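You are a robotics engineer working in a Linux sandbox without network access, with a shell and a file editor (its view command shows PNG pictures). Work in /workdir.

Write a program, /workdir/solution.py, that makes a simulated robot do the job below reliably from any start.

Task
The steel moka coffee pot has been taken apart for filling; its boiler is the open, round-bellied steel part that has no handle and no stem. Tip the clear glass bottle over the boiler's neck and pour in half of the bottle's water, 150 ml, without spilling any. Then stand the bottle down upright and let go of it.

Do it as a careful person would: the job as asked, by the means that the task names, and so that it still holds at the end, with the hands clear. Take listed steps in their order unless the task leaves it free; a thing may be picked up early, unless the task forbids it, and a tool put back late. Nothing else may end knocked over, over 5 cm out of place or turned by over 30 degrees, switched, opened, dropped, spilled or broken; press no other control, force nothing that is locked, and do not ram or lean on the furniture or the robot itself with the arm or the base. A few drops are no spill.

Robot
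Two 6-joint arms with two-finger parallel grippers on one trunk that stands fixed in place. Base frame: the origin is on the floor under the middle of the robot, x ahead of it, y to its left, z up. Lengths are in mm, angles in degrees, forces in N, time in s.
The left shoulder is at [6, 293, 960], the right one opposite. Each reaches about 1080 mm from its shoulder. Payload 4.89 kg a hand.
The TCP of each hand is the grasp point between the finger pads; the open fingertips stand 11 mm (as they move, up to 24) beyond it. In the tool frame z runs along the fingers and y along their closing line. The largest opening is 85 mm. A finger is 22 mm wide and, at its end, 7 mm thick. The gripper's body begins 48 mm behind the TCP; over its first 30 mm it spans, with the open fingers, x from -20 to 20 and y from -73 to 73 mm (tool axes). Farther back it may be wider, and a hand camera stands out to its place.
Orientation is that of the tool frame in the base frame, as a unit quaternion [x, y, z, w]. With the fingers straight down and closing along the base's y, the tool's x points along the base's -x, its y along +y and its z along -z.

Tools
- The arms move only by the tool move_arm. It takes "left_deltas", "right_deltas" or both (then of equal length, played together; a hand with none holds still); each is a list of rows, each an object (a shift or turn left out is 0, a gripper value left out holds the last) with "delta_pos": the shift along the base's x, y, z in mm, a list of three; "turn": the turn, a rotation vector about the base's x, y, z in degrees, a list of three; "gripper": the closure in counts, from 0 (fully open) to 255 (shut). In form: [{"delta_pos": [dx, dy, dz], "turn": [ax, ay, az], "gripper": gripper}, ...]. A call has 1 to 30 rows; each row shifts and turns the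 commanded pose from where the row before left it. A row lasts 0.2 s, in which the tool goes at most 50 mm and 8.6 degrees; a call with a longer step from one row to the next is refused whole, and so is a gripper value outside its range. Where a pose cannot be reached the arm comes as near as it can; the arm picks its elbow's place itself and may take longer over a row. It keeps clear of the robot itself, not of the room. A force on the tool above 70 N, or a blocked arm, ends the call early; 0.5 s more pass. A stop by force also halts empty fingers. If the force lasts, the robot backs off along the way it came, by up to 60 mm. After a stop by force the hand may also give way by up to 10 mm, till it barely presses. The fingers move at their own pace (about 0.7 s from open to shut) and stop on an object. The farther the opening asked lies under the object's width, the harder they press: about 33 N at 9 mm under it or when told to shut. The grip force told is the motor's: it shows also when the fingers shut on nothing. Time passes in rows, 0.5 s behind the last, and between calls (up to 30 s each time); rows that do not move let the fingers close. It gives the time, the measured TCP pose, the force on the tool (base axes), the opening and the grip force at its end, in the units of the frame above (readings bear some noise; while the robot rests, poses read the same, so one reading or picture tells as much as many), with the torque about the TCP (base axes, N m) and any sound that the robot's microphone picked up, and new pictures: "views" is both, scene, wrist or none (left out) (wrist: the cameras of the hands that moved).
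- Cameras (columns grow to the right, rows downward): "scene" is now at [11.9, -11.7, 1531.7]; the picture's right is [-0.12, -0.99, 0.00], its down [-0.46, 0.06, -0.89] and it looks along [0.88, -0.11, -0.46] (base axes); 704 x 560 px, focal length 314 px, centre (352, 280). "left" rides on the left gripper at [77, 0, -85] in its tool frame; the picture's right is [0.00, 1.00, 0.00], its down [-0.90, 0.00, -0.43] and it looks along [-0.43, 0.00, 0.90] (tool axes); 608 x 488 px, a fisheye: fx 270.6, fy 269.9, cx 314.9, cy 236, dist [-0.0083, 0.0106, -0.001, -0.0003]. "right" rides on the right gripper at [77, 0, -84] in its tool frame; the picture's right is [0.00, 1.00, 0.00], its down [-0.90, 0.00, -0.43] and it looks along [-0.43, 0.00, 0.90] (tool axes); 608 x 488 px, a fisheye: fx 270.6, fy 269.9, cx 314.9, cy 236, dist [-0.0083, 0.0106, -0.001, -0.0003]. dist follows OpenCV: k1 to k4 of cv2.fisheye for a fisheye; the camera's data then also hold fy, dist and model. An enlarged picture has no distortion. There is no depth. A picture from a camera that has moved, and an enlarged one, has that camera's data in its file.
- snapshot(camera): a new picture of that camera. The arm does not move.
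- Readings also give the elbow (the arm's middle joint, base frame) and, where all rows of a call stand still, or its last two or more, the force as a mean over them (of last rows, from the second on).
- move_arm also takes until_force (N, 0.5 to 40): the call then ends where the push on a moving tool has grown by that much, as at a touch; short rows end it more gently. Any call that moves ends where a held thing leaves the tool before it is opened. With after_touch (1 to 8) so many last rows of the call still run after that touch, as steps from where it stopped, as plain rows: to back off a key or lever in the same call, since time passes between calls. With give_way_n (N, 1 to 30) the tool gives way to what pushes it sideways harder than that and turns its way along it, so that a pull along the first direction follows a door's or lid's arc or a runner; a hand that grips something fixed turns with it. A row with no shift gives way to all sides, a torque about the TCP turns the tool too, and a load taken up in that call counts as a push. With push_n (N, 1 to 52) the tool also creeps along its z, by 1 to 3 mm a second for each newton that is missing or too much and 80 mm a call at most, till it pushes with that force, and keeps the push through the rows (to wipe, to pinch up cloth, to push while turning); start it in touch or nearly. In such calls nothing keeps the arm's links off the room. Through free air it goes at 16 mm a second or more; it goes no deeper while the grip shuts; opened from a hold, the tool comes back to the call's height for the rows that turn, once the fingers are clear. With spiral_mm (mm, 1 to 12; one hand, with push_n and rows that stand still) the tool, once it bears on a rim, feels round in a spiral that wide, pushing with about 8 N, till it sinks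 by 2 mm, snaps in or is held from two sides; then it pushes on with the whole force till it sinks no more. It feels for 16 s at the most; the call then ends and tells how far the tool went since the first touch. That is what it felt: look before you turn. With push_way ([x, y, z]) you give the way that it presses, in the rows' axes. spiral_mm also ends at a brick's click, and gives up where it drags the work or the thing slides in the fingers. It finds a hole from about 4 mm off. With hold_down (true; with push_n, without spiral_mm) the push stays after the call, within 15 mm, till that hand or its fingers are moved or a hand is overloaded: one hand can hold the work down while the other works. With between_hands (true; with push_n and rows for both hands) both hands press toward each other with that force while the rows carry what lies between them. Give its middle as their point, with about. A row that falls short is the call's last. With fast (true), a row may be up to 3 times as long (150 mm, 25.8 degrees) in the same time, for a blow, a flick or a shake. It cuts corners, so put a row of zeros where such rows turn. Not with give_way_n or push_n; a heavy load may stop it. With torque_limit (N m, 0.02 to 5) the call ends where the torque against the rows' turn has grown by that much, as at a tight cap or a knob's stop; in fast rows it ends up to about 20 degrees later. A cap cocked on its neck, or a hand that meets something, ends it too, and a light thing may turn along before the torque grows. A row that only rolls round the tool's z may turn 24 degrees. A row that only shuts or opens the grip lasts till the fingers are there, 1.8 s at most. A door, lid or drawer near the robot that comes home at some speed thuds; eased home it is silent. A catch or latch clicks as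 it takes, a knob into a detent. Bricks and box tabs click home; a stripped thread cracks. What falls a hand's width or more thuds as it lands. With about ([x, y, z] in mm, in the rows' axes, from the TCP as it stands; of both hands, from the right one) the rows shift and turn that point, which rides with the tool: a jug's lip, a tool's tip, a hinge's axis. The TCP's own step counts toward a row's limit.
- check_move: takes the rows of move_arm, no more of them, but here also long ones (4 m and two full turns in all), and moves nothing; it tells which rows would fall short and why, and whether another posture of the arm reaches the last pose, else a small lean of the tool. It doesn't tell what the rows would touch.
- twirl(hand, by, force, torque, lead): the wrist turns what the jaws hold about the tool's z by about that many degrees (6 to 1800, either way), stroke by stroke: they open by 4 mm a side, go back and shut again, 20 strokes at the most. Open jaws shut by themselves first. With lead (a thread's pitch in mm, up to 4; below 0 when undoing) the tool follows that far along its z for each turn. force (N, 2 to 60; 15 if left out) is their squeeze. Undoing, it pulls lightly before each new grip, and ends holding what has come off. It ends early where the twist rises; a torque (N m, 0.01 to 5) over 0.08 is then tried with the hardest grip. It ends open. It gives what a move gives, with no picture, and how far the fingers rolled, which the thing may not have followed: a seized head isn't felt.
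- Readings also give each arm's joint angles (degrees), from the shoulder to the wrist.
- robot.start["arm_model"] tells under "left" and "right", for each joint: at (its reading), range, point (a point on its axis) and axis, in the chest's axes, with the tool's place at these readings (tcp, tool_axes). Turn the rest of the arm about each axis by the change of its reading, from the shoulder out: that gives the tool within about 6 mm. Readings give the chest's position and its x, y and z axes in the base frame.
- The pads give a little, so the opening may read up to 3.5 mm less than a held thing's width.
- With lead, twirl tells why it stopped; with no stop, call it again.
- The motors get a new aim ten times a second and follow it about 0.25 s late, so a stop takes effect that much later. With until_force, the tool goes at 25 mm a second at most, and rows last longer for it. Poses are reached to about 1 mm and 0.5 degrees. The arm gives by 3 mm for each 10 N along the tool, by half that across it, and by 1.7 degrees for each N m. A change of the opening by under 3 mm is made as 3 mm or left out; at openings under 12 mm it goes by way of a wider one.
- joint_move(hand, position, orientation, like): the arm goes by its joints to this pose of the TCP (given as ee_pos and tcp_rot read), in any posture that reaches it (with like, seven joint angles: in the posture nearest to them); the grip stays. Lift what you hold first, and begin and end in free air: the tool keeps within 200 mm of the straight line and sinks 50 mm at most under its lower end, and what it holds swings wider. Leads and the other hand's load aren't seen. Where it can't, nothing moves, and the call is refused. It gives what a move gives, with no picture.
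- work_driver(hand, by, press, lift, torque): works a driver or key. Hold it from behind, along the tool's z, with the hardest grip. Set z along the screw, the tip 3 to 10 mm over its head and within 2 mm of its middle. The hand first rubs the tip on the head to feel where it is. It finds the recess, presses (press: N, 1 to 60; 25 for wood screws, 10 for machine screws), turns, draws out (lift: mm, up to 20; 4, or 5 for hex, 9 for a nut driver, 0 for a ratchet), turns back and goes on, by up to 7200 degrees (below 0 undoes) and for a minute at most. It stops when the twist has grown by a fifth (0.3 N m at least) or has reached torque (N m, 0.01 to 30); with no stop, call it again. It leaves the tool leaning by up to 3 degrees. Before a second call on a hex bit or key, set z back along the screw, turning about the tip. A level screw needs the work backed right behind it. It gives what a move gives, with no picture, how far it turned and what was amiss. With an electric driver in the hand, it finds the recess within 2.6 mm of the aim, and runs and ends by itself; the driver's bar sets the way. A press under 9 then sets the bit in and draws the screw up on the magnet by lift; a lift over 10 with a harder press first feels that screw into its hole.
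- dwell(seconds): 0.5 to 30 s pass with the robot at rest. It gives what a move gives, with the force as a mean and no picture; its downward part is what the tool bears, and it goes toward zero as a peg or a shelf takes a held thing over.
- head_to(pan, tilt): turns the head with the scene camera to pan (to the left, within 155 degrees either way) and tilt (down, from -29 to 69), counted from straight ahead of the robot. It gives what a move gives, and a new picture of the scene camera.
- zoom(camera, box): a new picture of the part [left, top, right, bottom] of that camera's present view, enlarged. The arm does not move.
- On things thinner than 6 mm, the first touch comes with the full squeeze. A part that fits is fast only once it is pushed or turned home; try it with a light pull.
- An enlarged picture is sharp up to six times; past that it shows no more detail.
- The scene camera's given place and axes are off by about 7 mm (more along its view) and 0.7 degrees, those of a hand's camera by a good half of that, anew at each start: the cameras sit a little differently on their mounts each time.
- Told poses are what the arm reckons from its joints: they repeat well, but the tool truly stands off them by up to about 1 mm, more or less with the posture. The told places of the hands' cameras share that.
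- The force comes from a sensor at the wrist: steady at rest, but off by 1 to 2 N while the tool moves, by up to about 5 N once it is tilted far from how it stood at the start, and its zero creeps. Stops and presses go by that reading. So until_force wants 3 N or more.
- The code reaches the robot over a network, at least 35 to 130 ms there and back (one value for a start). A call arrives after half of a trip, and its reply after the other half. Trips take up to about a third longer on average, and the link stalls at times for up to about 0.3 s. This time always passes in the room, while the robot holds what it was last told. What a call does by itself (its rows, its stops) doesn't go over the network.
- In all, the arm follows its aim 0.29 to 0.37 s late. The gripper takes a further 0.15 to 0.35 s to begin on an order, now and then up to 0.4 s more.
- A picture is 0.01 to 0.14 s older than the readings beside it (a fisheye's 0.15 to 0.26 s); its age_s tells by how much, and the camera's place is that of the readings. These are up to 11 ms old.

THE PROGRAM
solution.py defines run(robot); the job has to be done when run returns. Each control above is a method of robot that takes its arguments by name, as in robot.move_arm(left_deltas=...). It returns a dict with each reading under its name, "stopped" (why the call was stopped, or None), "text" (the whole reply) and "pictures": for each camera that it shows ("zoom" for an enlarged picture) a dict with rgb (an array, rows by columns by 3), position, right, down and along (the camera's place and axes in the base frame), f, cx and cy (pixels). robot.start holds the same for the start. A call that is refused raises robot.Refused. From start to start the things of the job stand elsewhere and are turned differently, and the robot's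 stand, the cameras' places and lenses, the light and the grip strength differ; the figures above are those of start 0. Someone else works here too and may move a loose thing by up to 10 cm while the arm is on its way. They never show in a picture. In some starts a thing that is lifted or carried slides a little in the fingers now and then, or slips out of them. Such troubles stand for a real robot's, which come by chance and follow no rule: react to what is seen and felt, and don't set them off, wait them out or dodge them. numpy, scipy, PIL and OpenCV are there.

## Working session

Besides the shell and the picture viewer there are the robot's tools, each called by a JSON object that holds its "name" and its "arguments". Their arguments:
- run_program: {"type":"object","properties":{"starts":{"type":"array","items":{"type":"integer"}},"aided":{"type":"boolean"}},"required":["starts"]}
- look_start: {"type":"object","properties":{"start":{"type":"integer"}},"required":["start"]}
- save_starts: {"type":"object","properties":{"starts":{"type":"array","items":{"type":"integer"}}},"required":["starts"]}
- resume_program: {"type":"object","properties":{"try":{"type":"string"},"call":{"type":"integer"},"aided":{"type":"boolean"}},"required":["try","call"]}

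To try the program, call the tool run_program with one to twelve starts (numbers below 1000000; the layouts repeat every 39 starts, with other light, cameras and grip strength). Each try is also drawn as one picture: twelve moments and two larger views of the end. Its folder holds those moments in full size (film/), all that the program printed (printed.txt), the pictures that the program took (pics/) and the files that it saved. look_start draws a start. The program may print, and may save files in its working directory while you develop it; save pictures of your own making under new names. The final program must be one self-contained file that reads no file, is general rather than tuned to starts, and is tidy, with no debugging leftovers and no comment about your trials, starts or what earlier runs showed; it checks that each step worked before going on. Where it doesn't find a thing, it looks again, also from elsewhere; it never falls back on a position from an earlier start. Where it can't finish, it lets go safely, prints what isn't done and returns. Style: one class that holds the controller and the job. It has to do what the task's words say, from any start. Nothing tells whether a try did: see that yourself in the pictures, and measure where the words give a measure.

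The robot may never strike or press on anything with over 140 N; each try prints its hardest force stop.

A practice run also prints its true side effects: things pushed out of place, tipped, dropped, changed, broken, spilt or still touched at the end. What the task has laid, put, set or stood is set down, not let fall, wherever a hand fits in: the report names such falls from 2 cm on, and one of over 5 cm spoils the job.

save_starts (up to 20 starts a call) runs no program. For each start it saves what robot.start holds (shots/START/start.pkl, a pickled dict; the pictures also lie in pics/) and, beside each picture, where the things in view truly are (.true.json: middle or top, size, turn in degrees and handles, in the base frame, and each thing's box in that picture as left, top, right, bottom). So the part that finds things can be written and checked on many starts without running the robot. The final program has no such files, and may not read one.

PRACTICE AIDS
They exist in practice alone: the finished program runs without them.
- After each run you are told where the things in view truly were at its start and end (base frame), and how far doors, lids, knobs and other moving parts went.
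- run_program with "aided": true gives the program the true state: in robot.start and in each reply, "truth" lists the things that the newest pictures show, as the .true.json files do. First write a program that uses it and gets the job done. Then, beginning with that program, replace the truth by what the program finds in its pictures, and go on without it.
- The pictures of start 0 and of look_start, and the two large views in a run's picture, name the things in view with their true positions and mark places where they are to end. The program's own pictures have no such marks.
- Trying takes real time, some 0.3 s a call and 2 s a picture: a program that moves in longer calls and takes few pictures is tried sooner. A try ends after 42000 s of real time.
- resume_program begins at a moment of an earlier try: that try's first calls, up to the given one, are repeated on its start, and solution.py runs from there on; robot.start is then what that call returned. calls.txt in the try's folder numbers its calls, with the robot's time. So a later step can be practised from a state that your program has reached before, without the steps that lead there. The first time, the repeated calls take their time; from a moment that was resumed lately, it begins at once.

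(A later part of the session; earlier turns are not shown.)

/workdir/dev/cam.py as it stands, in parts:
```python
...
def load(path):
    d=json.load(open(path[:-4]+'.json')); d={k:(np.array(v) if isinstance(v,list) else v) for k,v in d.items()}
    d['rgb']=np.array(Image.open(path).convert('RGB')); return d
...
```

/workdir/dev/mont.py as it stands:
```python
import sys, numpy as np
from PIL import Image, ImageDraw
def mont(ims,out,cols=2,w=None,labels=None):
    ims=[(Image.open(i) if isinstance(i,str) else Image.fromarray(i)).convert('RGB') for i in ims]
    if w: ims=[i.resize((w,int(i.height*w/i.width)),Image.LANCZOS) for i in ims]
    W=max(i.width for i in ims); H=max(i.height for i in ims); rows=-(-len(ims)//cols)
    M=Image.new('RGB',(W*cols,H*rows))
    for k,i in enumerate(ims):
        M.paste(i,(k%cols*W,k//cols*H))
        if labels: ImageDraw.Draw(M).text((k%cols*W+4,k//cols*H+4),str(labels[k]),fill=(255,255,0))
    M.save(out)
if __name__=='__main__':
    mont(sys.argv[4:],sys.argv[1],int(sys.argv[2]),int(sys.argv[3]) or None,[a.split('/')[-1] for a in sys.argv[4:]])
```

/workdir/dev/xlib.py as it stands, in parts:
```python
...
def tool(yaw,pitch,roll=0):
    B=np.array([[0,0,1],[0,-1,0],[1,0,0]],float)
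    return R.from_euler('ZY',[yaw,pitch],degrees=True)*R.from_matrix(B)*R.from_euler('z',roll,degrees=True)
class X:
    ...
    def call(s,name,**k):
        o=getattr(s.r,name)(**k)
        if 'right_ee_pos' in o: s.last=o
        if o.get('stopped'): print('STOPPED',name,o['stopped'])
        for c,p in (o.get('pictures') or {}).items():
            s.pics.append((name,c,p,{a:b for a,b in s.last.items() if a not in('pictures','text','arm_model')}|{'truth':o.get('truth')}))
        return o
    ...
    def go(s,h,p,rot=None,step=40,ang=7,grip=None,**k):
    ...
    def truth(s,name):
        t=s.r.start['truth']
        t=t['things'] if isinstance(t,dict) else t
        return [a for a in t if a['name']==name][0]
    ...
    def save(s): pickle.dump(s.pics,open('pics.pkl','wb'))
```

```bash
cd /workdir; ls runs/005_start0/pics/*.png | xargs -n1 basename | tr '\n' ' '; for s in 0 1 2; do grep -E 'survey|approach|^(open|shut|lifted|at boiler|empty|closed)' runs/005_start$s/printed.txt | cut -c1-130; echo; done; python3 - <<'E'
import sys,pickle; sys.path.insert(0,'dev')
from mont import mont
P=pickle.load(open('runs/005_start0/pics.pkl','rb'))
print([(i,p[0],p[1]) for i,p in enumerate(P)])
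z=[p[2]['rgb'] for p in P]
mont([z[i] for i in (19,21,23,25,26,30)],'/tmp/a.png',3,608)
E
```

```text
000_left.png 000_right.png 000_scene.png 002_left.png 004_zoom.png 005_left.png 006_zoom.png 007_left.png 008_zoom.png 010_left.png 013_left.png 016_left.png 017_zoom.png 021_left.png 023_left.png 025_left.png 026_left.png 027_left.png 029_left.png 031_left.png 032_zoom.png 036_left.png 037_zoom.png 041_left.png 042_zoom.png 048_left.png 049_zoom.png 055_left.png 056_zoom.png 062_left.png 074_left.png 076_zoom.png 082_left.png 084_left.png 086_zoom.png survey [ 819. -115.  977.] {'name': 'moka pot', 'centre': [951.0, 45.0, 940.0], 'size': [106.0, 101.0, 88.0], 'yaw': 27.0, 'tilt':
approach [0. 0. 0.] [951.0, 45.0, 940.0]
approach [0. 0. 0.] [951.0, 45.0, 940.0]
open inhand [ 7.6  -0.71  1.81] 0 23.0 85.1 boiler [951.0, 45.0, 940.0]
empty 14.7 [-2.14, 0.99, 2.87] 85.1 0.1 [817.1, -114.3, 969.4] 0.0 []
shut inhand [ 7.4  -0.19  1.77] 0 23.0 79.6 boiler [951.0, 45.0, 940.0]
closed 18.4 [-1.65, 1.04, 5.67] 79.6 33.2 [817.4, -114.2, 969.6] 0.2 []
lifted inhand [ 7.8  -0.06  2.11] 0 23.0 79.6 boiler [951.0, 45.0, 940.0]
lifted 22.2 [-1.82, 0.66, -1.72] 79.6 33.2 [817.2, -114.0, 1014.0] 0.1 []
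lifted 23.8 [-1.8, 0.71, -1.69] 79.6 32.6 [817.2, -114.0, 1014.0] 0.1 []
at boiler inhand [7.5  0.28 1.68] 0 25.0 79.6 boiler [951.0, 45.0, 940.0]
at boiler 27.6 [-2.28, 0.43, -1.49] 79.6 32.9 [890.7, -51.9, 1015.7] 0.0 []
at boiler 80.7 [-2.4, 0.87, -0.09] 79.6 32.3 [890.8, -52.1, 1016.5] 0.0 []
open 95.2 [-1.95, 0.79, 3.24] 85.1 0.0 [859.8, -114.3, 969.6] 0.0 []

survey [ 830. -100.  977.] {'name': 'moka pot', 'centre': [957.0, 93.0, 940.0], 'size': [106.0, 101.0, 88.0], 'yaw': -114.0, 'tilt
approach [0. 0. 0.] [957.0, 93.0, 940.0]
approach [0. 0. 0.] [957.0, 93.0, 940.0]
open inhand [ 7.99 -0.52  2.19] 0 180.0 85.2 boiler [957.0, 93.0, 940.0]
empty 14.7 [4.43, -3.18, 0.09] 85.2 0.0 [828.0, -99.0, 968.9] 0.1 []
shut inhand [ 8.09 -0.31  2.21] 0 -180.0 77.1 boiler [957.0, 93.0, 940.0]
closed 18.6 [4.2, -2.97, 0.43] 77.1 36.8 [828.0, -99.1, 968.9] 0.0 []
lifted inhand [ 8.4  -0.5   2.51] 0 -179.0 77.1 boiler [957.0, 93.0, 940.0]
lifted 22.3 [4.63, -2.73, -4.64] 77.1 36.6 [828.5, -99.2, 1014.5] 0.0 []
lifted 23.9 [4.65, -2.73, -4.62] 77.1 36.5 [828.5, -99.2, 1014.6] 0.0 []
at boiler inhand [ 8.41 -0.59  2.35] 1 -176.0 77.1 boiler [957.0, 93.0, 940.0]
at boiler 27.9 [4.9, -3.32, -5.06] 77.1 36.4 [901.5, -6.5, 1014.9] 0.0 []
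at boiler 80.8 [4.47, -2.91, -3.29] 75.9 32.4 [900.1, -6.3, 1015.3] -0.2 []
open 95.3 [4.49, -2.68, -0.4] 85.2 0.1 [870.7, -99.4, 976.9] -0.2 []

survey [ 780. -100.  977.] {'name': 'moka pot', 'centre': [981.0, 92.0, 940.0], 'size': [106.0, 101.0, 88.0], 'yaw': -49.0, 'tilt'
approach [0. 0. 0.] [981.0, 92.0, 940.0]
approach [0. 0. 0.] [981.0, 92.0, 940.0]
open inhand [ 7.9  -0.33  2.29] 0 180.0 85.2 boiler [981.0, 92.0, 940.0]
empty 14.3 [1.53, 6.92, -1.74] 85.2 0.1 [777.8, -98.9, 969.4] 0.1 []
shut inhand [ 7.7  -0.3   2.43] 0 180.0 76.8 boiler [981.0, 92.0, 940.0]
closed 18.1 [1.47, 6.92, -1.65] 76.8 30.3 [777.7, -98.9, 969.3] 0.1 []
lifted inhand [ 8.01 -0.1   2.67] 0 180.0 76.8 boiler [981.0, 92.0, 940.0]
lifted 21.7 [1.89, 6.06, -6.67] 76.8 30.4 [778.7, -98.7, 1013.8] 0.1 []
lifted 23.3 [1.89, 6.07, -6.65] 76.8 31.3 [778.7, -98.7, 1013.8] 0.1 []
at boiler inhand [8.3  0.09 1.9 ] 0 -174.0 76.8 boiler [981.0, 92.0, 940.0]
at boiler 28.0 [1.24, 6.1, -6.61] 76.8 30.3 [926.3, -7.9, 1016.0] -0.2 []
at boiler 79.7 [1.45, 6.15, -5.09] 76.0 28.6 [925.8, -7.6, 1017.7] -0.3 []
open 94.4 [1.75, 5.3, -1.58] 85.2 0.0 [820.0, -99.0, 976.6] 0.1 []

[(0, 'move_arm', 'left'), (1, 'zoom', 'zoom'), (2, 'move_arm', 'left'), (3, 'zoom', 'zoom'), (4, 'move_arm', 'left'), (5, 'zoom', 'zoom'), (6, 'move_arm', 'left'), (7, 'move_arm', 'left'), (8, 'move_arm', 'left'), (9, 'zoom', 'zoom'), (10, 'move_arm', 'left'), (11, 'move_arm', 'left'), (12, 'move_arm', 'left'), (13, 'move_arm', 'left'), (14, 'move_arm', 'left'), (15, 'move_arm', 'left'), (16, 'move_arm', 'left'), (17, 'zoom', 'zoom'), (18, 'move_arm', 'left'), (19, 'zoom', 'zoom'), (20, 'move_arm', 'left'), (21, 'zoom', 'zoom'), (22, 'move_arm', 'left'), (23, 'zoom', 'zoom'), (24, 'move_arm', 'left'), (25, 'zoom', 'zoom'), (26, 'move_arm',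 'left'), (27, 'move_arm', 'left'), (28, 'zoom', 'zoom'), (29, 'move_arm', 'left'), (30, 'move_arm', 'left'), (31, 'zoom', 'zoom')]
```

View /tmp/a.png

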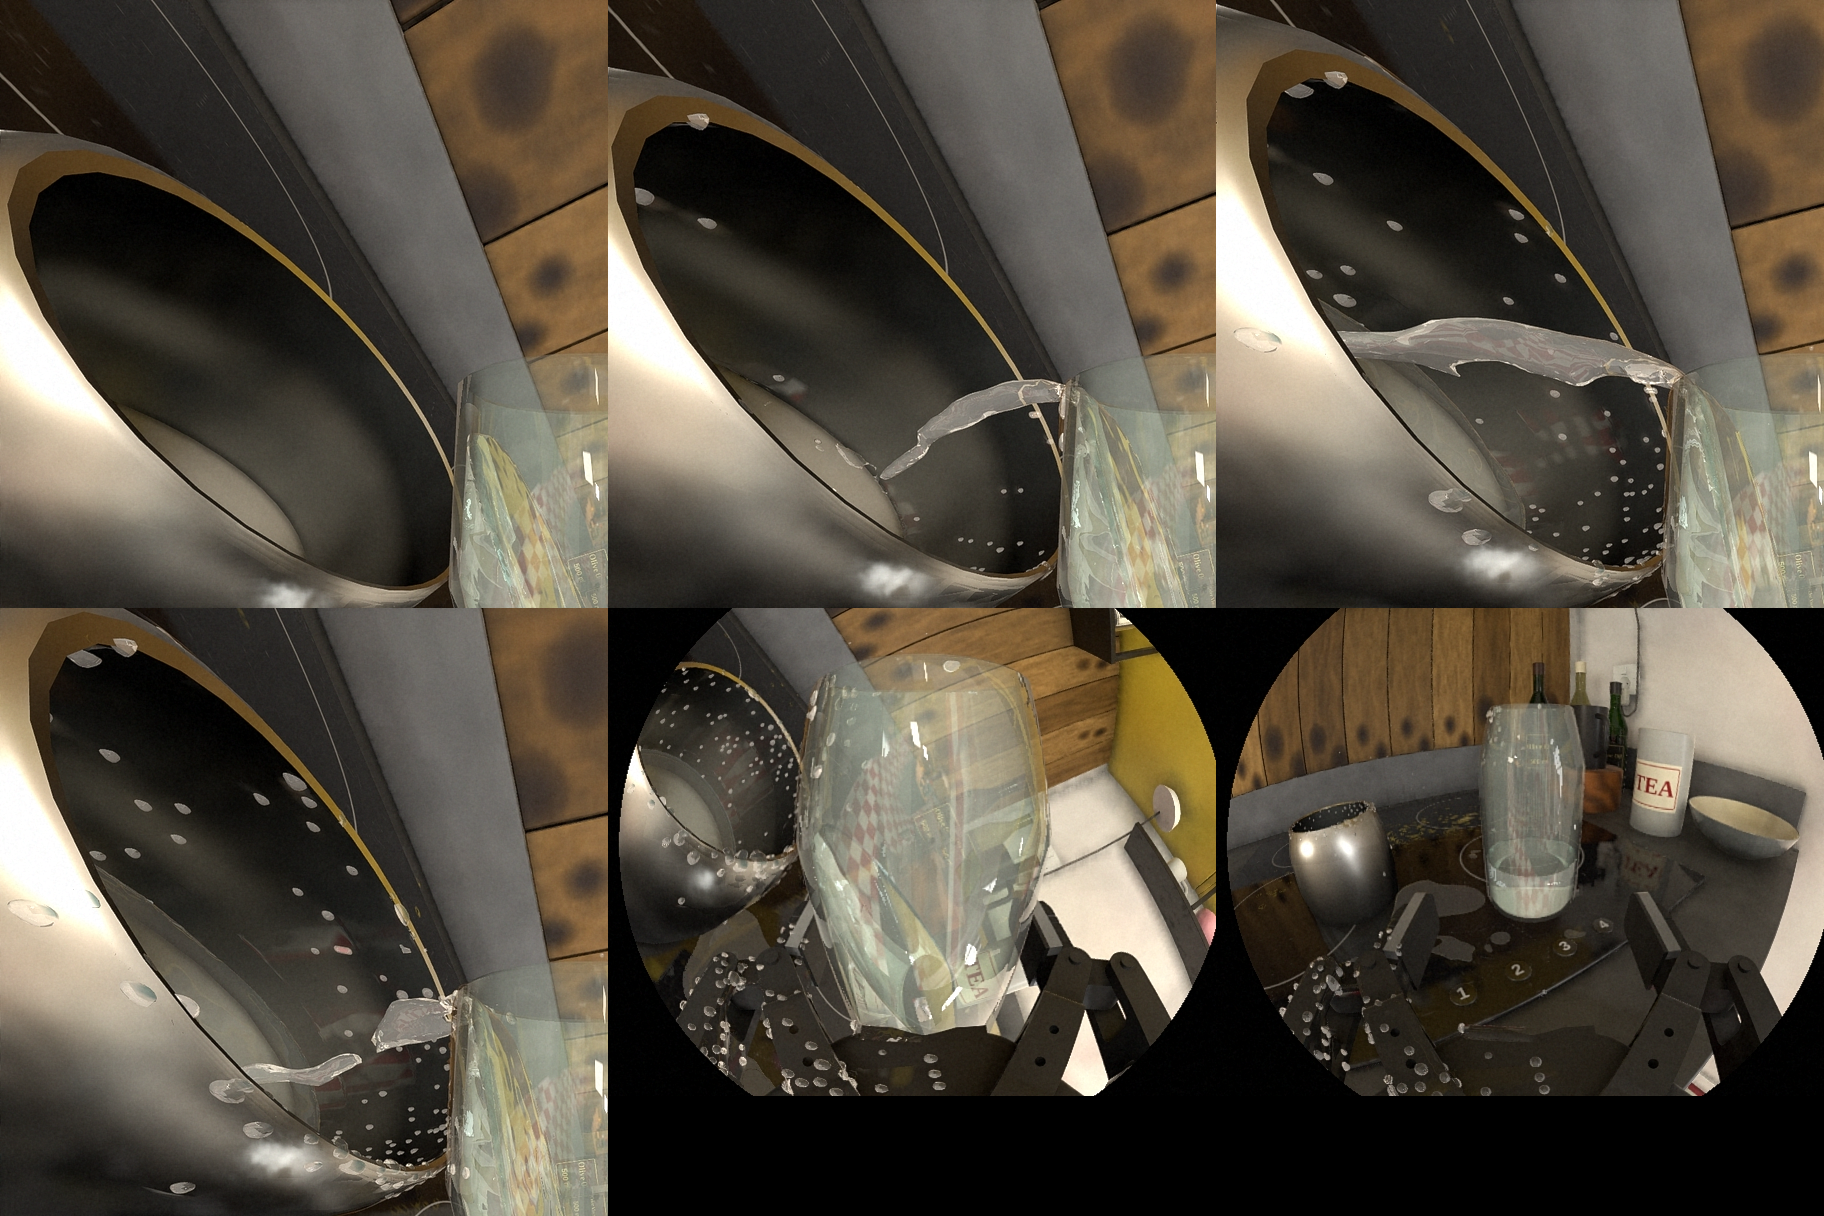

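```bash
cd /workdir; sed -n 20,30p runs/005_start0/calls.txt; cat > dev/e4.py <<'E'
def run(robot):
    x=X(robot); h='left'
    def w(tag,s=1):
        o=x.call('dwell',seconds=s); print(tag,o['time_s'],o[h+'_mean force'],o[h+'_joint angles'][-1]); return o
    m=np.array([951,45,940.]); c=np.array([7.5,0,2])
    yaw=np.degrees(np.arctan2(m[1]-420,m[0]-60))-8; Rp=tool(yaw,0); d=Rp.apply([0,0,1]); n=np.array([-d[1],d[0],0])
    def pose(th):
        lipz=np.interp(th,[0,30,55,65,72,82,95],[1105,1085,1035,1022,1016,1007,999])+DZ; back=np.interp(th,[0,30,55,65,85],[85,45,8,B1,B2])
        Rt=R.from_rotvec(-d*np.radians(th))*Rp
        lip=np.array([m[0],m[1],lipz])-back*n
        return lip-Rt.apply(c+[81,-29,0]),Rt
    def path(ths,**k):
        p,r=pose(ths[0]); rows=[]
        for th in ths[1:]:
            p2,r2=pose(th); rows.append({'delta_pos':(p2-p).tolist(),'turn':(r2*r.inv()).as_rotvec(degrees=True).tolist()}); p,r=p2,r2
        return x.call('move_arm',left_deltas=rows,**k)
    x.go(h,*pose(PROFILE[0]))
    w('before')
    o=path(PROFILE,views='wrist',fast=FAST); print(o['time_s'])
    w('after')
    path(list(np.linspace(PROFILE[-1],0,12)))
    o=x.call('dwell',seconds=1)
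    x.call('zoom',camera=h,box=[150,40,480,450])
    x.call('snapshot',camera=h)
    x.save()
E
(cat dev/xlib.py; echo "DZ=0;B1=0;B2=3;FAST=False;PROFILE=[64,72,80,88,88,88,88,88,80,72,64,56]"; cat dev/e4.py) > solution.py
```

```text
20 31.6 s move_arm
21 33.6 s move_arm
22 35.2 s move_arm
23 36.6 s move_arm
24 38.2 s dwell
25 40.0 s move_arm
26 40.1 s zoom
27 41.2 s dwell
28 42.4 s dwell
29 43.9 s move_arm
30 44.1 s zoom
```

{"name": "resume_program", "arguments": {"try": "005_start0", "call": 24, "aided": true}}

```text
start 0: the program ran to its end; ended at 50 s after 8 calls; force stops 0; side effects: none; picture: runs/006_start0/film.png
truly, at the start (base frame, mm): soda flask middle [819.0, -115.0, 977.0], turned 23.0 degrees; moka pot middle [951.0, 45.0, 940.0], turned 27.0 degrees; ramekin middle [560.0, -535.0, 1442.0], turned 180.0 degrees; hob two zone key middle [794.0, -60.0, 896.0], slid to -0.0 (shut 0.0, open 2.0); espresso cup middle [665.0, -517.0, 1457.0], turned 105.0 degrees; teapot middle [409.0, -535.0, 1465.0], turned -20.0 degrees; oven temperature dial middle [694.0, -80.0, 807.0], turned to -0.0 degrees (shut 0.0, open 260.0)
truly, at the end (base frame, mm): soda flask middle [893.0, -52.0, 1024.0], turned 25.0 degrees; moka pot middle [951.0, 45.0, 940.0], turned 27.0 degrees; hob two zone key middle [794.0, -60.0, 896.0], slid to -0.0 (shut 0.0, open 2.0); hob three zone key middle [794.0, -100.0, 896.0], slid to -0.0 (shut 0.0, open 2.0); hob four zone key middle [794.0, -140.0, 896.0], slid to -0.0 (shut 0.0, open 2.0); oven temperature dial middle [694.0, -80.0, 807.0], turned to -0.0 degrees (shut 0.0, open 260.0); open caddy middle [912.0, -400.0, 970.0], turned -170.0 degrees; black jug middle [1062.0, -383.0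, 1025.0], turned 160.0 degrees; narrow drawer middle [911.0, -356.0, 785.0], slid to 0.0 (shut 0.0, open 405.0); round wooden block middle [1082.0, -390.0, 927.0], turned 180.0 degrees; ramekin middle [560.0, -535.0, 1442.0], turned 180.0 degrees; oven mode dial middle [694.0, 260.0, 807.0], turned to 0.0 degrees (shut 0.0, open 270.0); espresso cup middle [665.0, -517.0, 1457.0], turned 105.0 degrees; serving dish middle [777.0, -460.0, 918.0], turned 180.0 degrees; teapot middle [409.0, -535.0, 1465.0], turned -20.0 degrees
truly, parts that move: hob two zone key slides from 0 (shut) to 2 (open) mm: -0 at the start, -0 to -0 on the way, -0 at the end; oven temperature dial turns from 0 (shut) to 260 (open) degrees: -0 at the start, -0 to -0 on the way, -0 at the end; hob power key slides from 0 (shut) to 2 (open) mm: -0 at the start, -0 to -0 on the way, -0 at the end; oven mode dial turns from 0 (shut) to 270 (open) degrees: 0 at the start, 0 to 0 on the way, 0 at the end; narrow drawer slides from 0 (shut) to 405 (open) mm: 0 at the start, 0 to 0 on the way, 0 at the end; hob four zone key slides from 0 (shut) to 2 (open) mm: -0 at the start, -0 to -0 on the way, -0 at the end; hob three zone key slides from 0 (shut) to 2 (open) mm: -0 at the start, -0 to -0 on the way, -0 at the end
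before 40.8 [-2.21, 0.7, -1.55] 63.9
43.8
after 45.4 [-2.0, 0.84, 0.0] 56.2
```

```bash
cd /workdir; python3 - <<'E'
import sys,pickle; sys.path.insert(0,'dev')
from mont import mont
P=pickle.load(open('runs/006_start0/pics.pkl','rb'))
Q=pickle.load(open('runs/005_start0/pics.pkl','rb'))
mont([p[2]['rgb'] for p in P]+[Q[i][2]['rgb'] for i in (9,1,3)],'/tmp/a.png',3,608)
E
```

```text
(no output)
```

View /tmp/a.png

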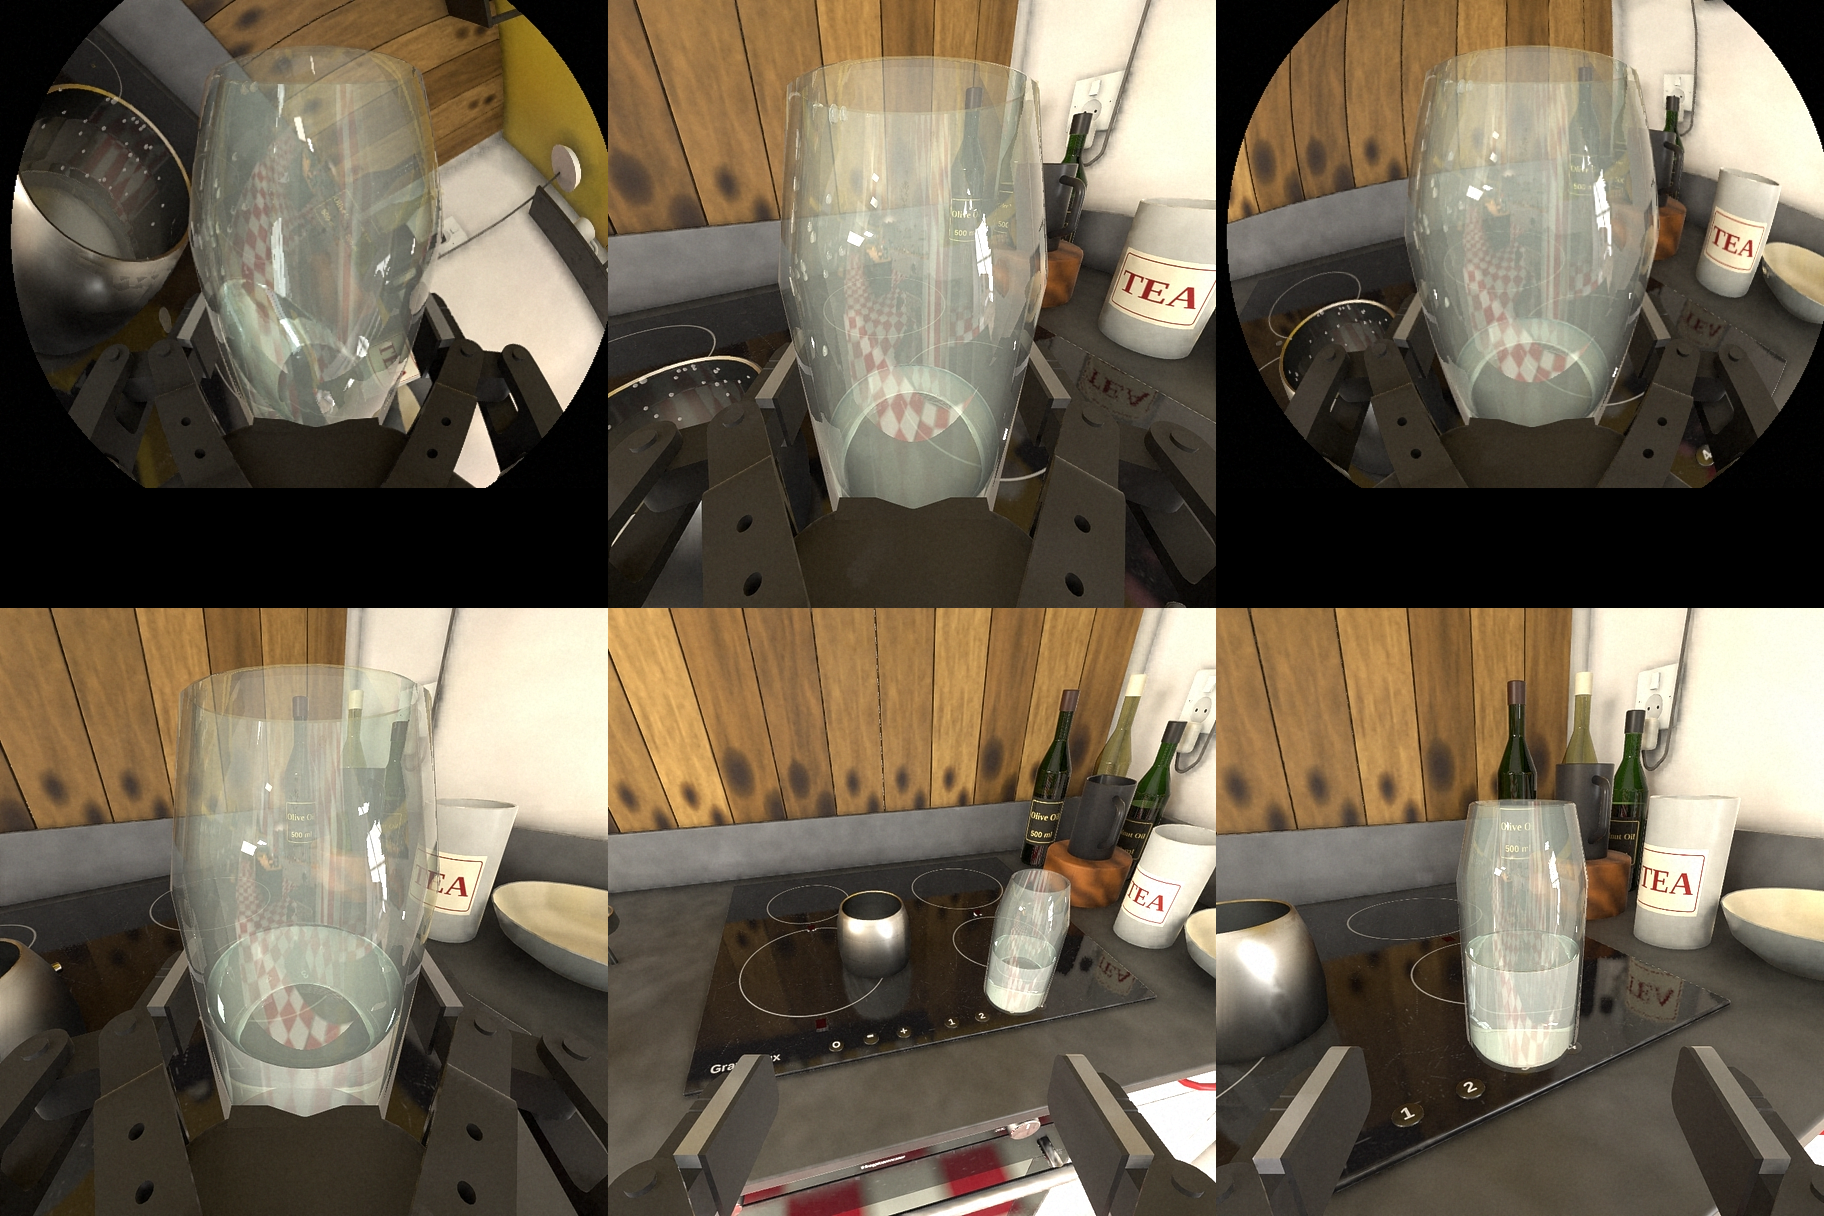

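```bash
cd /workdir; for r in runs/*; do echo $r $(stat -c '%y' $r/solution.py $r/film.png $r/pics.pkl $r/printed.txt| cut -c12-19); done; stat -c '%y %n' dev/e*.py shots/0 shots/19 shots/27| cut -c12-19,36-; ls -la --time-style=full-iso runs/005_start1/pics | awk '{print $7,$9}' | sed -n '4,80p' | grep png | cut -c1-8,19- | tr '\n' ' '
```

```text
runs/003_start0 01:21:20 00:00:00 01:21:56 01:21:55
runs/004_start0 01:26:05 00:00:00 01:46:29 01:46:18
runs/005_start0 01:50:40 00:00:00 02:16:34 02:16:24
runs/005_start1 01:50:40 00:00:00 02:17:44 02:17:34
runs/005_start2 01:50:40 00:00:00 02:17:52 02:17:42
runs/006_start0 02:20:12 00:00:00 02:29:29 02:29:13
01:20:50 dev/e1.py
01:25:33 dev/e2.py
01:49:55 dev/e3.py
02:19:21 dev/e4.py
01:04:14 shots/0
01:09:13 shots/19
01:14:47 shots/27
00:00:00 000_left.png 00:00:00 000_right.png 00:00:00 000_scene.png 00:00:00 002_left.png 00:00:00 004_zoom.png 00:00:00 005_left.png 00:00:00 006_zoom.png 00:00:00 007_left.png 00:00:00 008_zoom.png 00:00:00 010_left.png 00:00:00 013_left.png 00:00:00 016_left.png 00:00:00 017_zoom.png 00:00:00 021_left.png 00:00:00 023_left.png 00:00:00 025_left.png 00:00:00 026_left.png 00:00:00 027_left.png 00:00:00 029_left.png 00:00:00 031_left.png 00:00:00 032_zoom.png 00:00:00 036_left.png 00:00:00 037_zoom.png 00:00:00 041_left.png 00:00:00 042_zoom.png 00:00:00 048_left.png 00:00:00 049_zoom.png 00:00:00 055_left.png 00:00:00 056_zoom.png 00:00:00 062_left.png 00:00:00 074_left.png 00:00:00 076_zoom.png 00:00:00 082_left.png 00:00:00 084_left.png 00:00:00 086_zoom.png 
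```

```bash
cd /workdir; cat > dev/e5.py <<'E'
VAR={
 'A':dict(prof=[56,64,72,80,88,88,88,88,88,80,72,64,56],fast=False,fw=([56,64,72,80,88,95],[-6,0,-1,-2,-3,-3]),lz=([56,64,72,82,95],[50,38,32,23,15])),
 'B':dict(prof=[56,64,72,80,88,88,88,88,88,80,72,64,56],fast=False,fw=([56,64,72,80,88,95],[4,12,12,8,0,-3]),lz=([56,64,72,80,88,95],[58,50,41,30,19,13])),
 'C':dict(prof=[56,64,76,88,88,88,88,88,88,72,56],fast=True,fw=([56,64,72,80,88,95],[0,6,6,3,0,-3]),lz=([56,64,72,80,88,95],[54,44,36,27,19,13])),
 'D':dict(prof=[56,64,72,80,88,93,93,85,77,69,61,56],fast=False,fw=([56,64,72,80,88,95],[0,6,6,3,-3,-6]),lz=([56,64,72,80,88,95],[54,44,36,27,18,12]))}
def run(robot):
    x=X(robot); h='left'
    def tr(name,o=None):
        o=o or x.last
        for a in o.get('truth',[]):
            if a['name']==name: return a
    def w(tag,s=1):
        o=x.call('dwell',seconds=s); print('#',tag,o['time_s'],o[h+'_mean force'][2],o[h+'_grip_width'],o[h+'_grip_force']); return o
    def tag(t): x.pics[-1][3]['tag']=t
    def inhand(o,t_):
        tag(t_)
        t=tr('soda flask',o); p,r=x.pose(h)
        if t is None: print(t_,'no truth'); return None
        c=r.inv().apply(np.array(t['centre'])-p); print('#',t_,o['time_s'],'inhand',c,t['tilt'],t['yaw'],o.get(h+'_grip_width'),'boiler',(tr('moka pot',o) or {}).get('centre')); return c
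    def zoom(box,t_): x.call('zoom',camera=h,box=box); tag(t_)
    b=np.array(x.truth('soda flask')['centre']); m=np.array(x.truth('moka pot')['centre'])
    name=PICK[int(m[0]),int(m[1])]; V=VAR[name]; print('# variant',name)
    o=x.call('joint_move',hand=h,position=[520,130,1150],orientation=tool(-15,15).as_quat().tolist(),like=[14,-8,0,110,10,-85,0])
    o=x.go(h,[540,80,1150],tool(-18,22),views='wrist'); tag('survey')
    zoom([110,20,520,330],'survey_z')
    zoom([150,250,480,400],'fingers_z')
    b=np.array(tr('soda flask',o)['centre']); print('# survey',b,tr('moka pot',o)['centre'])
    yaw=np.degrees(np.arctan2(b[1]-420,b[0]-60))+2
    Rg=tool(yaw,0); d=Rg.apply([0,0,1]); zg=969
    for back,up,st in((150,40,40),(75,0,25)):
        for k in range(3):
            g=np.array([b[0],b[1],zg])
            o=x.go(h,g-back*d+[0,0,up],Rg,step=st,views='wrist'); tag('near%d'%back)
            zoom([160,70,470,390],'near%d_z'%back)
            b2=np.array(tr('soda flask',o)['centre']); print('# approach',o['time_s'],b2-b,(tr('moka pot',o) or {}).get('centre')); e=np.linalg.norm(b2-b); b=b2
            if e<3: break
    g=np.array([b[0],b[1],zg])
    o=x.go(h,g-2*d,Rg,step=10,views='wrist'); inhand(o,'open')
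    w('empty')
    o=x.call('move_arm',**{h+'_deltas':[{'gripper':255}]},views='wrist'); inhand(o,'shut')
    zoom([150,25,480,450],'shut_z')
    o=x.go(h,g-2*d+[0,0,45],Rg,step=8,views='wrist'); c=inhand(o,'lifted')
    w('lifted')
    home=g-2*d+[0,0,45]
    if tr('moka pot',o): m=np.array(tr('moka pot',o)['centre'])
    yaw=np.degrees(np.arctan2(m[1]-420,m[0]-60))-8; Rp=tool(yaw,0); d=Rp.apply([0,0,1]); n=np.array([-d[1],d[0],0])
    look=np.array([m[0],m[1],1015])-60*d-150*n
    o=x.go(h,look,Rp,step=15,ang=3,views='wrist'); c=inhand(o,'look')
    zoom([150,25,480,450],'look_z'); zoom([20,150,240,370],'look_bz')
    if tr('moka pot',o): m=np.array(tr('moka pot',o)['centre'])
    def pose(th):
        if th<56: lipz=np.interp(th,[0,30,56],[121,101,V['lz'][1][0]]); fw=np.interp(th,[0,30,56],[-100,-50,V['fw'][1][0]])
        else: lipz=np.interp(th,*V['lz']); fw=np.interp(th,*V['fw'])
        Rt=R.from_rotvec(-d*np.radians(th))*Rp
        lip=np.array([m[0],m[1],984+lipz])+fw*n
        return lip-Rt.apply(c+[81,-29,0]),Rt
    def path(ths,**k):
        p,r=x.pose(h); rows=[]
        for th in ths:
            p2,r2=pose(th); rows.append({'delta_pos':(p2-p).tolist(),'turn':(r2*r.inv()).as_rotvec(degrees=True).tolist()}); p,r=p2,r2
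        return x.call('move_arm',left_deltas=rows,**k)
    x.go(h,*pose(0),step=15,ang=3)
    o=path(np.linspace(0,56,13)[1:],views='wrist'); c=inhand(o,'tilt')
    zoom([150,25,480,450],'tilt_z'); zoom([10,60,250,340],'tilt_bz')
    if tr('moka pot',o): m=np.array(tr('moka pot',o)['centre'])
    o=x.go(h,*pose(56)); t0=o['time_s']
    o=path(V['prof'][1:],fast=V['fast'],views='wrist'); print('# pour took',o['time_s']-t0,o[h+'_joint angles']); inhand(o,'poured')
    path(np.linspace(56,0,13)[1:])
    o=x.go(h,look,Rp,step=15,ang=3,views='wrist'); c=inhand(o,'after')
    w('after')
    zoom([150,25,480,450],'after_z')
    x.go(h,home+[42,0,0],Rg,step=15,ang=3)
    o=x.go(h,home+[42,0,-55],Rg,step=4,until_force=3)
    o=x.call('move_arm',**{h+'_deltas':[{'gripper':0}]})
    p,_=x.pose(h); o=x.go(h,p-73*Rg.apply([0,0,1]),step=15,views='wrist'); tag('end')
    zoom([160,70,470,390],'end_z')
    o=x.go(h,np.array([m[0],m[1],1130])-110*d-60*n,tool(yaw,25),views='wrist'); tag('hob')
    zoom([170,100,460,330],'hob_z')
    x.save()
E
python3 - <<'E'
import json
pick={}
for i in range(28):
    t={a['name']:a for a in json.load(open(f'shots/{i}/pics/000_scene.true.json'))['things']}
    m=t['moka pot']['centre']; pick[int(m[0]),int(m[1])]='ABCD'[i%4]
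open('solution.py','w').write(open('dev/xlib.py').read()+f'PICK={pick}\n'+open('dev/e5.py').read())
E
```

```text
(no output)
```

{"name": "run_program", "arguments": {"starts": [3,4,5,6,7,8,9,10,11,12,13,14], "aided": true}}

```text
start 3: the program ran to its end; ended at 49 s after 34 calls; force stops 0; side effects: none; picture: runs/007_start3/film.png
truly, at the start (base frame, mm): soda flask middle [780.0, -150.0, 977.0], turned 180.0 degrees; moka pot middle [948.0, 94.0, 940.0], turned -121.0 degrees; espresso cup middle [615.0, -567.0, 1457.0], turned 105.0 degrees; moka pot lid middle [780.0, 441.0, 992.0], turned to -0.0 degrees (shut 0.0, open 105.0); hob four zone key middle [744.0, -190.0, 896.0], slid to -0.0 (shut 0.0, open 2.0); hob two zone key middle [744.0, -110.0, 896.0], slid to -0.0 (shut 0.0, open 2.0); serving dish middle [689.0, -510.0, 918.0], turned 180.0 degrees; hob power key middle [744.0, 70.0, 896.0], slid to -0.0 (shut 0.0, open 2.0)
truly, at the end (base frame, mm): soda flask middle [822.0, -151.0, 977.0], turned 179.0 degrees; moka pot middle [948.0, 94.0, 940.0], turned -121.0 degrees; hob power key middle [744.0, 70.0, 896.0], slid to -0.0 (shut 0.0, open 2.0); hob minus key middle [744.0, 30.0, 896.0], slid to -0.0 (shut 0.0, open 2.0); hob two zone key middle [744.0, -110.0, 896.0], slid to -0.0 (shut 0.0, open 2.0); hob three zone key middle [744.0, -150.0, 896.0], slid to -0.0 (shut 0.0, open 2.0); hob four zone key middle [744.0, -190.0, 896.0], slid to -0.0 (shut 0.0, open 2.0); moka pot lid middle [780.0, 441.0, 992.0], turned to -0.0 degrees (shut 0.0, open 105.0); moka coffee basket middle [1000.0, 380.0, 930.0], turned 180.0 degrees; oven mode dial middle [644.0, 210.0, 807.0], turned to -0.0 degrees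 (shut 0.0, open 270.0); espresso cup middle [615.0, -567.0, 1457.0], turned 105.0 degrees; moka pot top middle [756.0, 440.0, 939.0], turned 180.0 degrees; oven temperature dial middle [644.0, -130.0, 807.0], turned to 0.0 degrees (shut 0.0, open 260.0); serving dish middle [689.0, -510.0, 918.0], turned 180.0 degrees
truly, parts that move: moka pot lid turns from 0 (shut) to 105 (open) degrees: -0 at the start, -0 to -0 on the way, -0 at the end; hob four zone key slides from 0 (shut) to 2 (open) mm: -0 at the start, -0 to -0 on the way, -0 at the end; hob two zone key slides from 0 (shut) to 2 (open) mm: -0 at the start, -0 to -0 on the way, -0 at the end; hob power key slides from 0 (shut) to 2 (open) mm: -0 at the start, -0 to -0 on the way, -0 at the end; hob minus key slides from 0 (shut) to 2 (open) mm: -0 at the start, -0 to -0 on the way, -0 at the end; hob plus key slides from 0 (shut) to 2 (open) mm: -0 at the start, -0 to -0 on the way, -0 at the end; oven mode dial turns from 0 (shut) to 270 (open) degrees: -0 at the start, -0 to -0 on the way, -0 at the end; hob one zone key slides from 0 (shut) to 2 (open) mm: -0 at the start, -0 to -0 on the way, -0 at the end
# variant D
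# survey [ 780. -150.  977.] [948.0, 94.0, 940.0]
# approach 7.8 [0. 0. 0.] [948.0, 94.0, 940.0]
# approach 9.4 [0. 0. 0.] [948.0, 94.0, 940.0]
# open 11.7 inhand [ 8.5  -0.03  1.07] 0 180.0 85.3 boiler [948.0, 94.0, 940.0]
# empty 13.3 4.72 85.3 0.1
# shut 15.8 inhand [8.4  0.12 1.2 ] 0 180.0 76.0 boiler [948.0, 94.0, 940.0]
# lifted 17.8 inhand [8.4  0.54 0.76] 0 179.0 76.0 boiler [948.0, 94.0, 940.0]
# lifted 19.4 0.24 76.0 43.7
# look 22.1 inhand [8.2  0.44 1.36] 0 -172.0 76.0 boiler [948.0, 94.0, 940.0]
# tilt 27.0 inhand [7.38 1.35 1.49] 56 174.0 76.0 boiler [948.0, 94.0, 940.0]
# pour took 2.8999999999999986 [13.5, 47.4, 0.0, 62.9, 20.4, -75.6, 56.1]
# poured 30.9 inhand [7.1  1.37 1.37] 56 174.0 76.0 boiler [948.0, 94.0, 940.0]
# after 35.7 inhand [8.5  0.3  1.77] 0 -172.0 76.0 boiler [948.0, 94.0, 940.0]
# after 37.2 1.9 76.0 43.4
STOPPED move_arm stopped in row 14 (left hand): the force on the tool changed by as much as was asked; the commanded pose now lies on the row's line, as far along as the tool got

start 4: the program ran to its end; ended at 52 s after 34 calls; force stops 0; side effects: none; picture: runs/007_start4/film.png
truly, at the start (base frame, mm): soda flask middle [780.0, -150.0, 977.0], turned 180.0 degrees; moka pot middle [871.0, 117.0, 940.0], turned 149.0 degrees
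truly, at the end (base frame, mm): soda flask middle [821.0, -151.0, 977.0], turned 179.0 degrees; moka pot middle [871.0, 117.0, 940.0], turned 149.0 degrees; hob power key middle [744.0, 70.0, 896.0], slid to -0.0 (shut 0.0, open 2.0); hob minus key middle [744.0, 30.0, 896.0], slid to -0.0 (shut 0.0, open 2.0); hob plus key middle [744.0, -10.0, 896.0], slid to -0.0 (shut 0.0, open 2.0); hob two zone key middle [744.0, -110.0, 896.0], slid to -0.0 (shut 0.0, open 2.0); oven mode dial middle [644.0, 210.0, 807.0], turned to 0.0 degrees (shut 0.0, open 270.0); hob three zone key middle [744.0, -150.0, 896.0], slid to -0.0 (shut 0.0, open 2.0); moka pot lid middle [779.0, 441.0, 992.0], turned to -0.0 degrees (shut 0.0, open 105.0); hob four zone key middle [744.0, -190.0, 896.0], slid to -0.0 (shut 0.0, open 2.0); moka pot top middle [755.0, 440.0, 939.0], turned -180.0 degrees; moka coffee basket middle [1000.0, 380.0, 930.0], turned 180.0 degrees; oven temperature dial middle [644.0, -130.0, 807.0], turned to -0.0 degrees (shut 0.0, open 260.0)
truly, parts that move: oven mode dial turns from 0 (shut) to 270 (open) degrees: 0 at the start, 0 to 0 on the way, 0 at the end; moka pot lid turns from 0 (shut) to 105 (open) degrees: -0 at the start, -0 to -0 on the way, -0 at the end; oven temperature dial turns from 0 (shut) to 260 (open) degrees: -0 at the start, -0 to -0 on the way, -0 at the end; hob power key slides from 0 (shut) to 2 (open) mm: -0 at the start, -0 to -0 on the way, -0 at the end; hob minus key slides from 0 (shut) to 2 (open) mm: -0 at the start, -0 to -0 on the way, -0 at the end; hob plus key slides from 0 (shut) to 2 (open) mm: -0 at the start, -0 to -0 on the way, -0 at the end; hob one zone key slides from 0 (shut) to 2 (open) mm: -0 at the start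, -0 to -0 on the way, -0 at the end; hob two zone key slides from 0 (shut) to 2 (open) mm: -0 at the start, -0 to -0 on the way, -0 at the end
# variant A
# survey [ 780. -150.  977.] [871.0, 117.0, 940.0]
# approach 8.0 [0. 0. 0.] [871.0, 117.0, 940.0]
# approach 9.7 [0. 0. 0.] [871.0, 117.0, 940.0]
# open 12.2 inhand [ 8.5  -1.03  2.59] 0 180.0 85.2 boiler [871.0, 117.0, 940.0]
# empty 13.9 1.75 85.2 0.0
# shut 15.9 inhand [7.99 1.31 2.96] 1 179.0 76.0 boiler [871.0, 117.0, 940.0]
# lifted 18.2 inhand [8.21 1.27 3.3 ] 1 179.0 76.0 boiler [871.0, 117.0, 940.0]
# lifted 19.8 -3.54 76.0 28.7
# look 22.9 inhand [8.41 2.08 2.83] 1 -173.0 76.0 boiler [871.0, 117.0, 940.0]
# tilt 28.2 inhand [6.13 1.67 3.33] 56 173.0 76.0 boiler [871.0, 117.0, 940.0]
# pour took 3.200000000000003 [13.3, 37.1, 0.0, 82.3, 29.7, -74.7, 56.3]
# poured 32.6 inhand [6.93 1.23 2.85] 56 173.0 76.0 boiler [871.0, 117.0, 940.0]
# after 37.6 inhand [8.32 1.38 3.02] 1 -173.0 76.0 boiler [871.0, 117.0, 940.0]
# after 39.2 -2.35 76.0 28.8
STOPPED move_arm stopped in row 14 (left hand): the force on the tool changed by as much as was asked; the commanded pose now lies on the row's line, as far along as the tool got

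start 5: the program ran to its end; ended at 48 s after 34 calls; force stops 0; side effects: none; picture: runs/007_start5/film.png
truly, at the start (base frame, mm): soda flask middle [780.0, -200.0, 977.0], turned 180.0 degrees; moka pot middle [844.0, -18.0, 940.0], turned -106.0 degrees; ramekin middle [510.0, -635.0, 1442.0], turned 180.0 degrees; hob four zone key middle [744.0, -240.0, 896.0], slid to -0.0 (shut 0.0, open 2.0); espresso cup middle [615.0, -617.0, 1457.0], turned 105.0 degrees; teapot middle [358.0, -635.0, 1465.0], turned -20.0 degrees; hob two zone key middle [744.0, -160.0, 896.0], slid to -0.0 (shut 0.0, open 2.0)
truly, at the end (base frame, mm): soda flask middle [823.0, -200.0, 977.0], turned 180.0 degrees; moka pot middle [844.0, -18.0, 940.0], turned -106.0 degrees; hob power key middle [744.0, 20.0, 896.0], slid to -0.0 (shut 0.0, open 2.0); hob minus key middle [744.0, -20.0, 896.0], slid to -0.0 (shut 0.0, open 2.0); hob plus key middle [744.0, -60.0, 896.0], slid to -0.0 (shut 0.0, open 2.0); hob one zone key middle [744.0, -120.0, 896.0], slid to -0.0 (shut 0.0, open 2.0); hob two zone key middle [744.0, -160.0, 896.0], slid to -0.0 (shut 0.0, open 2.0); hob three zone key middle [744.0, -200.0, 896.0], slid to -0.0 (shut 0.0, open 2.0); hob four zone key middle [744.0, -240.0, 896.0], slid to -0.0 (shut 0.0, open 2.0); oven mode dial middle [644.0, 160.0, 807.0], turned to 0.0 degrees (shut 0.0, open 270.0); oven temperature dial middle [644.0, -180.0, 807.0], turned to -0.0 degrees (shut 0.0, open 260.0); ramekin middle [510.0, -635.0, 1442.0], turned 180.0 degrees; moka pot lid middle [780.0, 391.0, 992.0], turned to -0.0 degrees (shut 0.0, open 105.0); espresso cup middle [615.0, -617.0, 1457.0], turned 105.0 degrees; teapot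 middle [358.0, -635.0, 1465.0], turned -20.0 degrees; moka pot top middle [756.0, 390.0, 939.0], turned 180.0 degrees
truly, parts that move: hob four zone key slides from 0 (shut) to 2 (open) mm: -0 at the start, -0 to -0 on the way, -0 at the end; hob two zone key slides from 0 (shut) to 2 (open) mm: -0 at the start, -0 to -0 on the way, -0 at the end; hob power key slides from 0 (shut) to 2 (open) mm: -0 at the start, -0 to -0 on the way, -0 at the end; oven mode dial turns from 0 (shut) to 270 (open) degrees: 0 at the start, 0 to 0 on the way, 0 at the end; moka pot lid turns from 0 (shut) to 105 (open) degrees: -0 at the start, -0 to -0 on the way, -0 at the end; hob one zone key slides from 0 (shut) to 2 (open) mm: -0 at the start, -0 to -0 on the way, -0 at the end; hob minus key slides from 0 (shut) to 2 (open) mm: -0 at the start, -0 to -0 on the way, -0 at the end; hob plus key slides from 0 (shut) to 2 (open) mm: -0 at the start, -0 to -0 on the way, -0 at the end
# variant B
# survey [ 780. -200.  977.] [844.0, -18.0, 940.0]
# approach 7.7 [0. 0. 0.] [844.0, -18.0, 940.0]
# approach 9.3 [0. 0. 0.] [844.0, -18.0, 940.0]
# open 11.6 inhand [8.49 0.12 2.44] 0 180.0 85.1 boiler [844.0, -18.0, 940.0]
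# empty 13.2 1.04 85.1 0.1
# shut 15.2 inhand [8.39 0.28 2.56] 0 -180.0 76.8 boiler [844.0, -18.0, 940.0]
# lifted 17.2 inhand [8.2  0.78 3.34] 0 180.0 76.8 boiler [844.0, -18.0, 940.0]
# lifted 18.7 -3.35 76.8 21.9
# look 21.2 inhand [7.8  0.12 2.34] 0 -178.0 76.8 boiler [844.0, -18.0, 940.0]
# tilt 26.0 inhand [8.92 0.37 2.83] 56 167.0 76.8 boiler [844.0, -18.0, 940.0]
# pour took 3.1000000000000014 [21.9, 40.6, 0.0, 74.6, 25.3, -74.7, 55.8]
# poured 30.1 inhand [8.3  0.16 2.64] 56 167.0 76.8 boiler [844.0, -18.0, 940.0]
# after 34.8 inhand [8.1  0.42 2.44] 0 -178.0 76.8 boiler [844.0, -18.0, 940.0]
# after 36.4 -1.44 76.8 21.6
STOPPED move_arm stopped in row 14 (left hand): the force on the tool changed by as much as was asked; the commanded pose now lies on the row's line, as far along as the tool got

start 6: the program ran to its end; ended at 49 s after 34 calls; force stops 0; side effects: none; picture: runs/007_start6/film.png
truly, at the start (base frame, mm): soda flask middle [780.0, -150.0, 977.0], turned 180.0 degrees; moka pot middle [861.0, 117.0, 940.0], turned 90.0 degrees; moka pot lid middle [779.0, 441.0, 992.0], turned to -0.0 degrees (shut 0.0, open 105.0); oven mode dial middle [644.0, 210.0, 807.0], turned to 0.0 degrees (shut 0.0, open 270.0)
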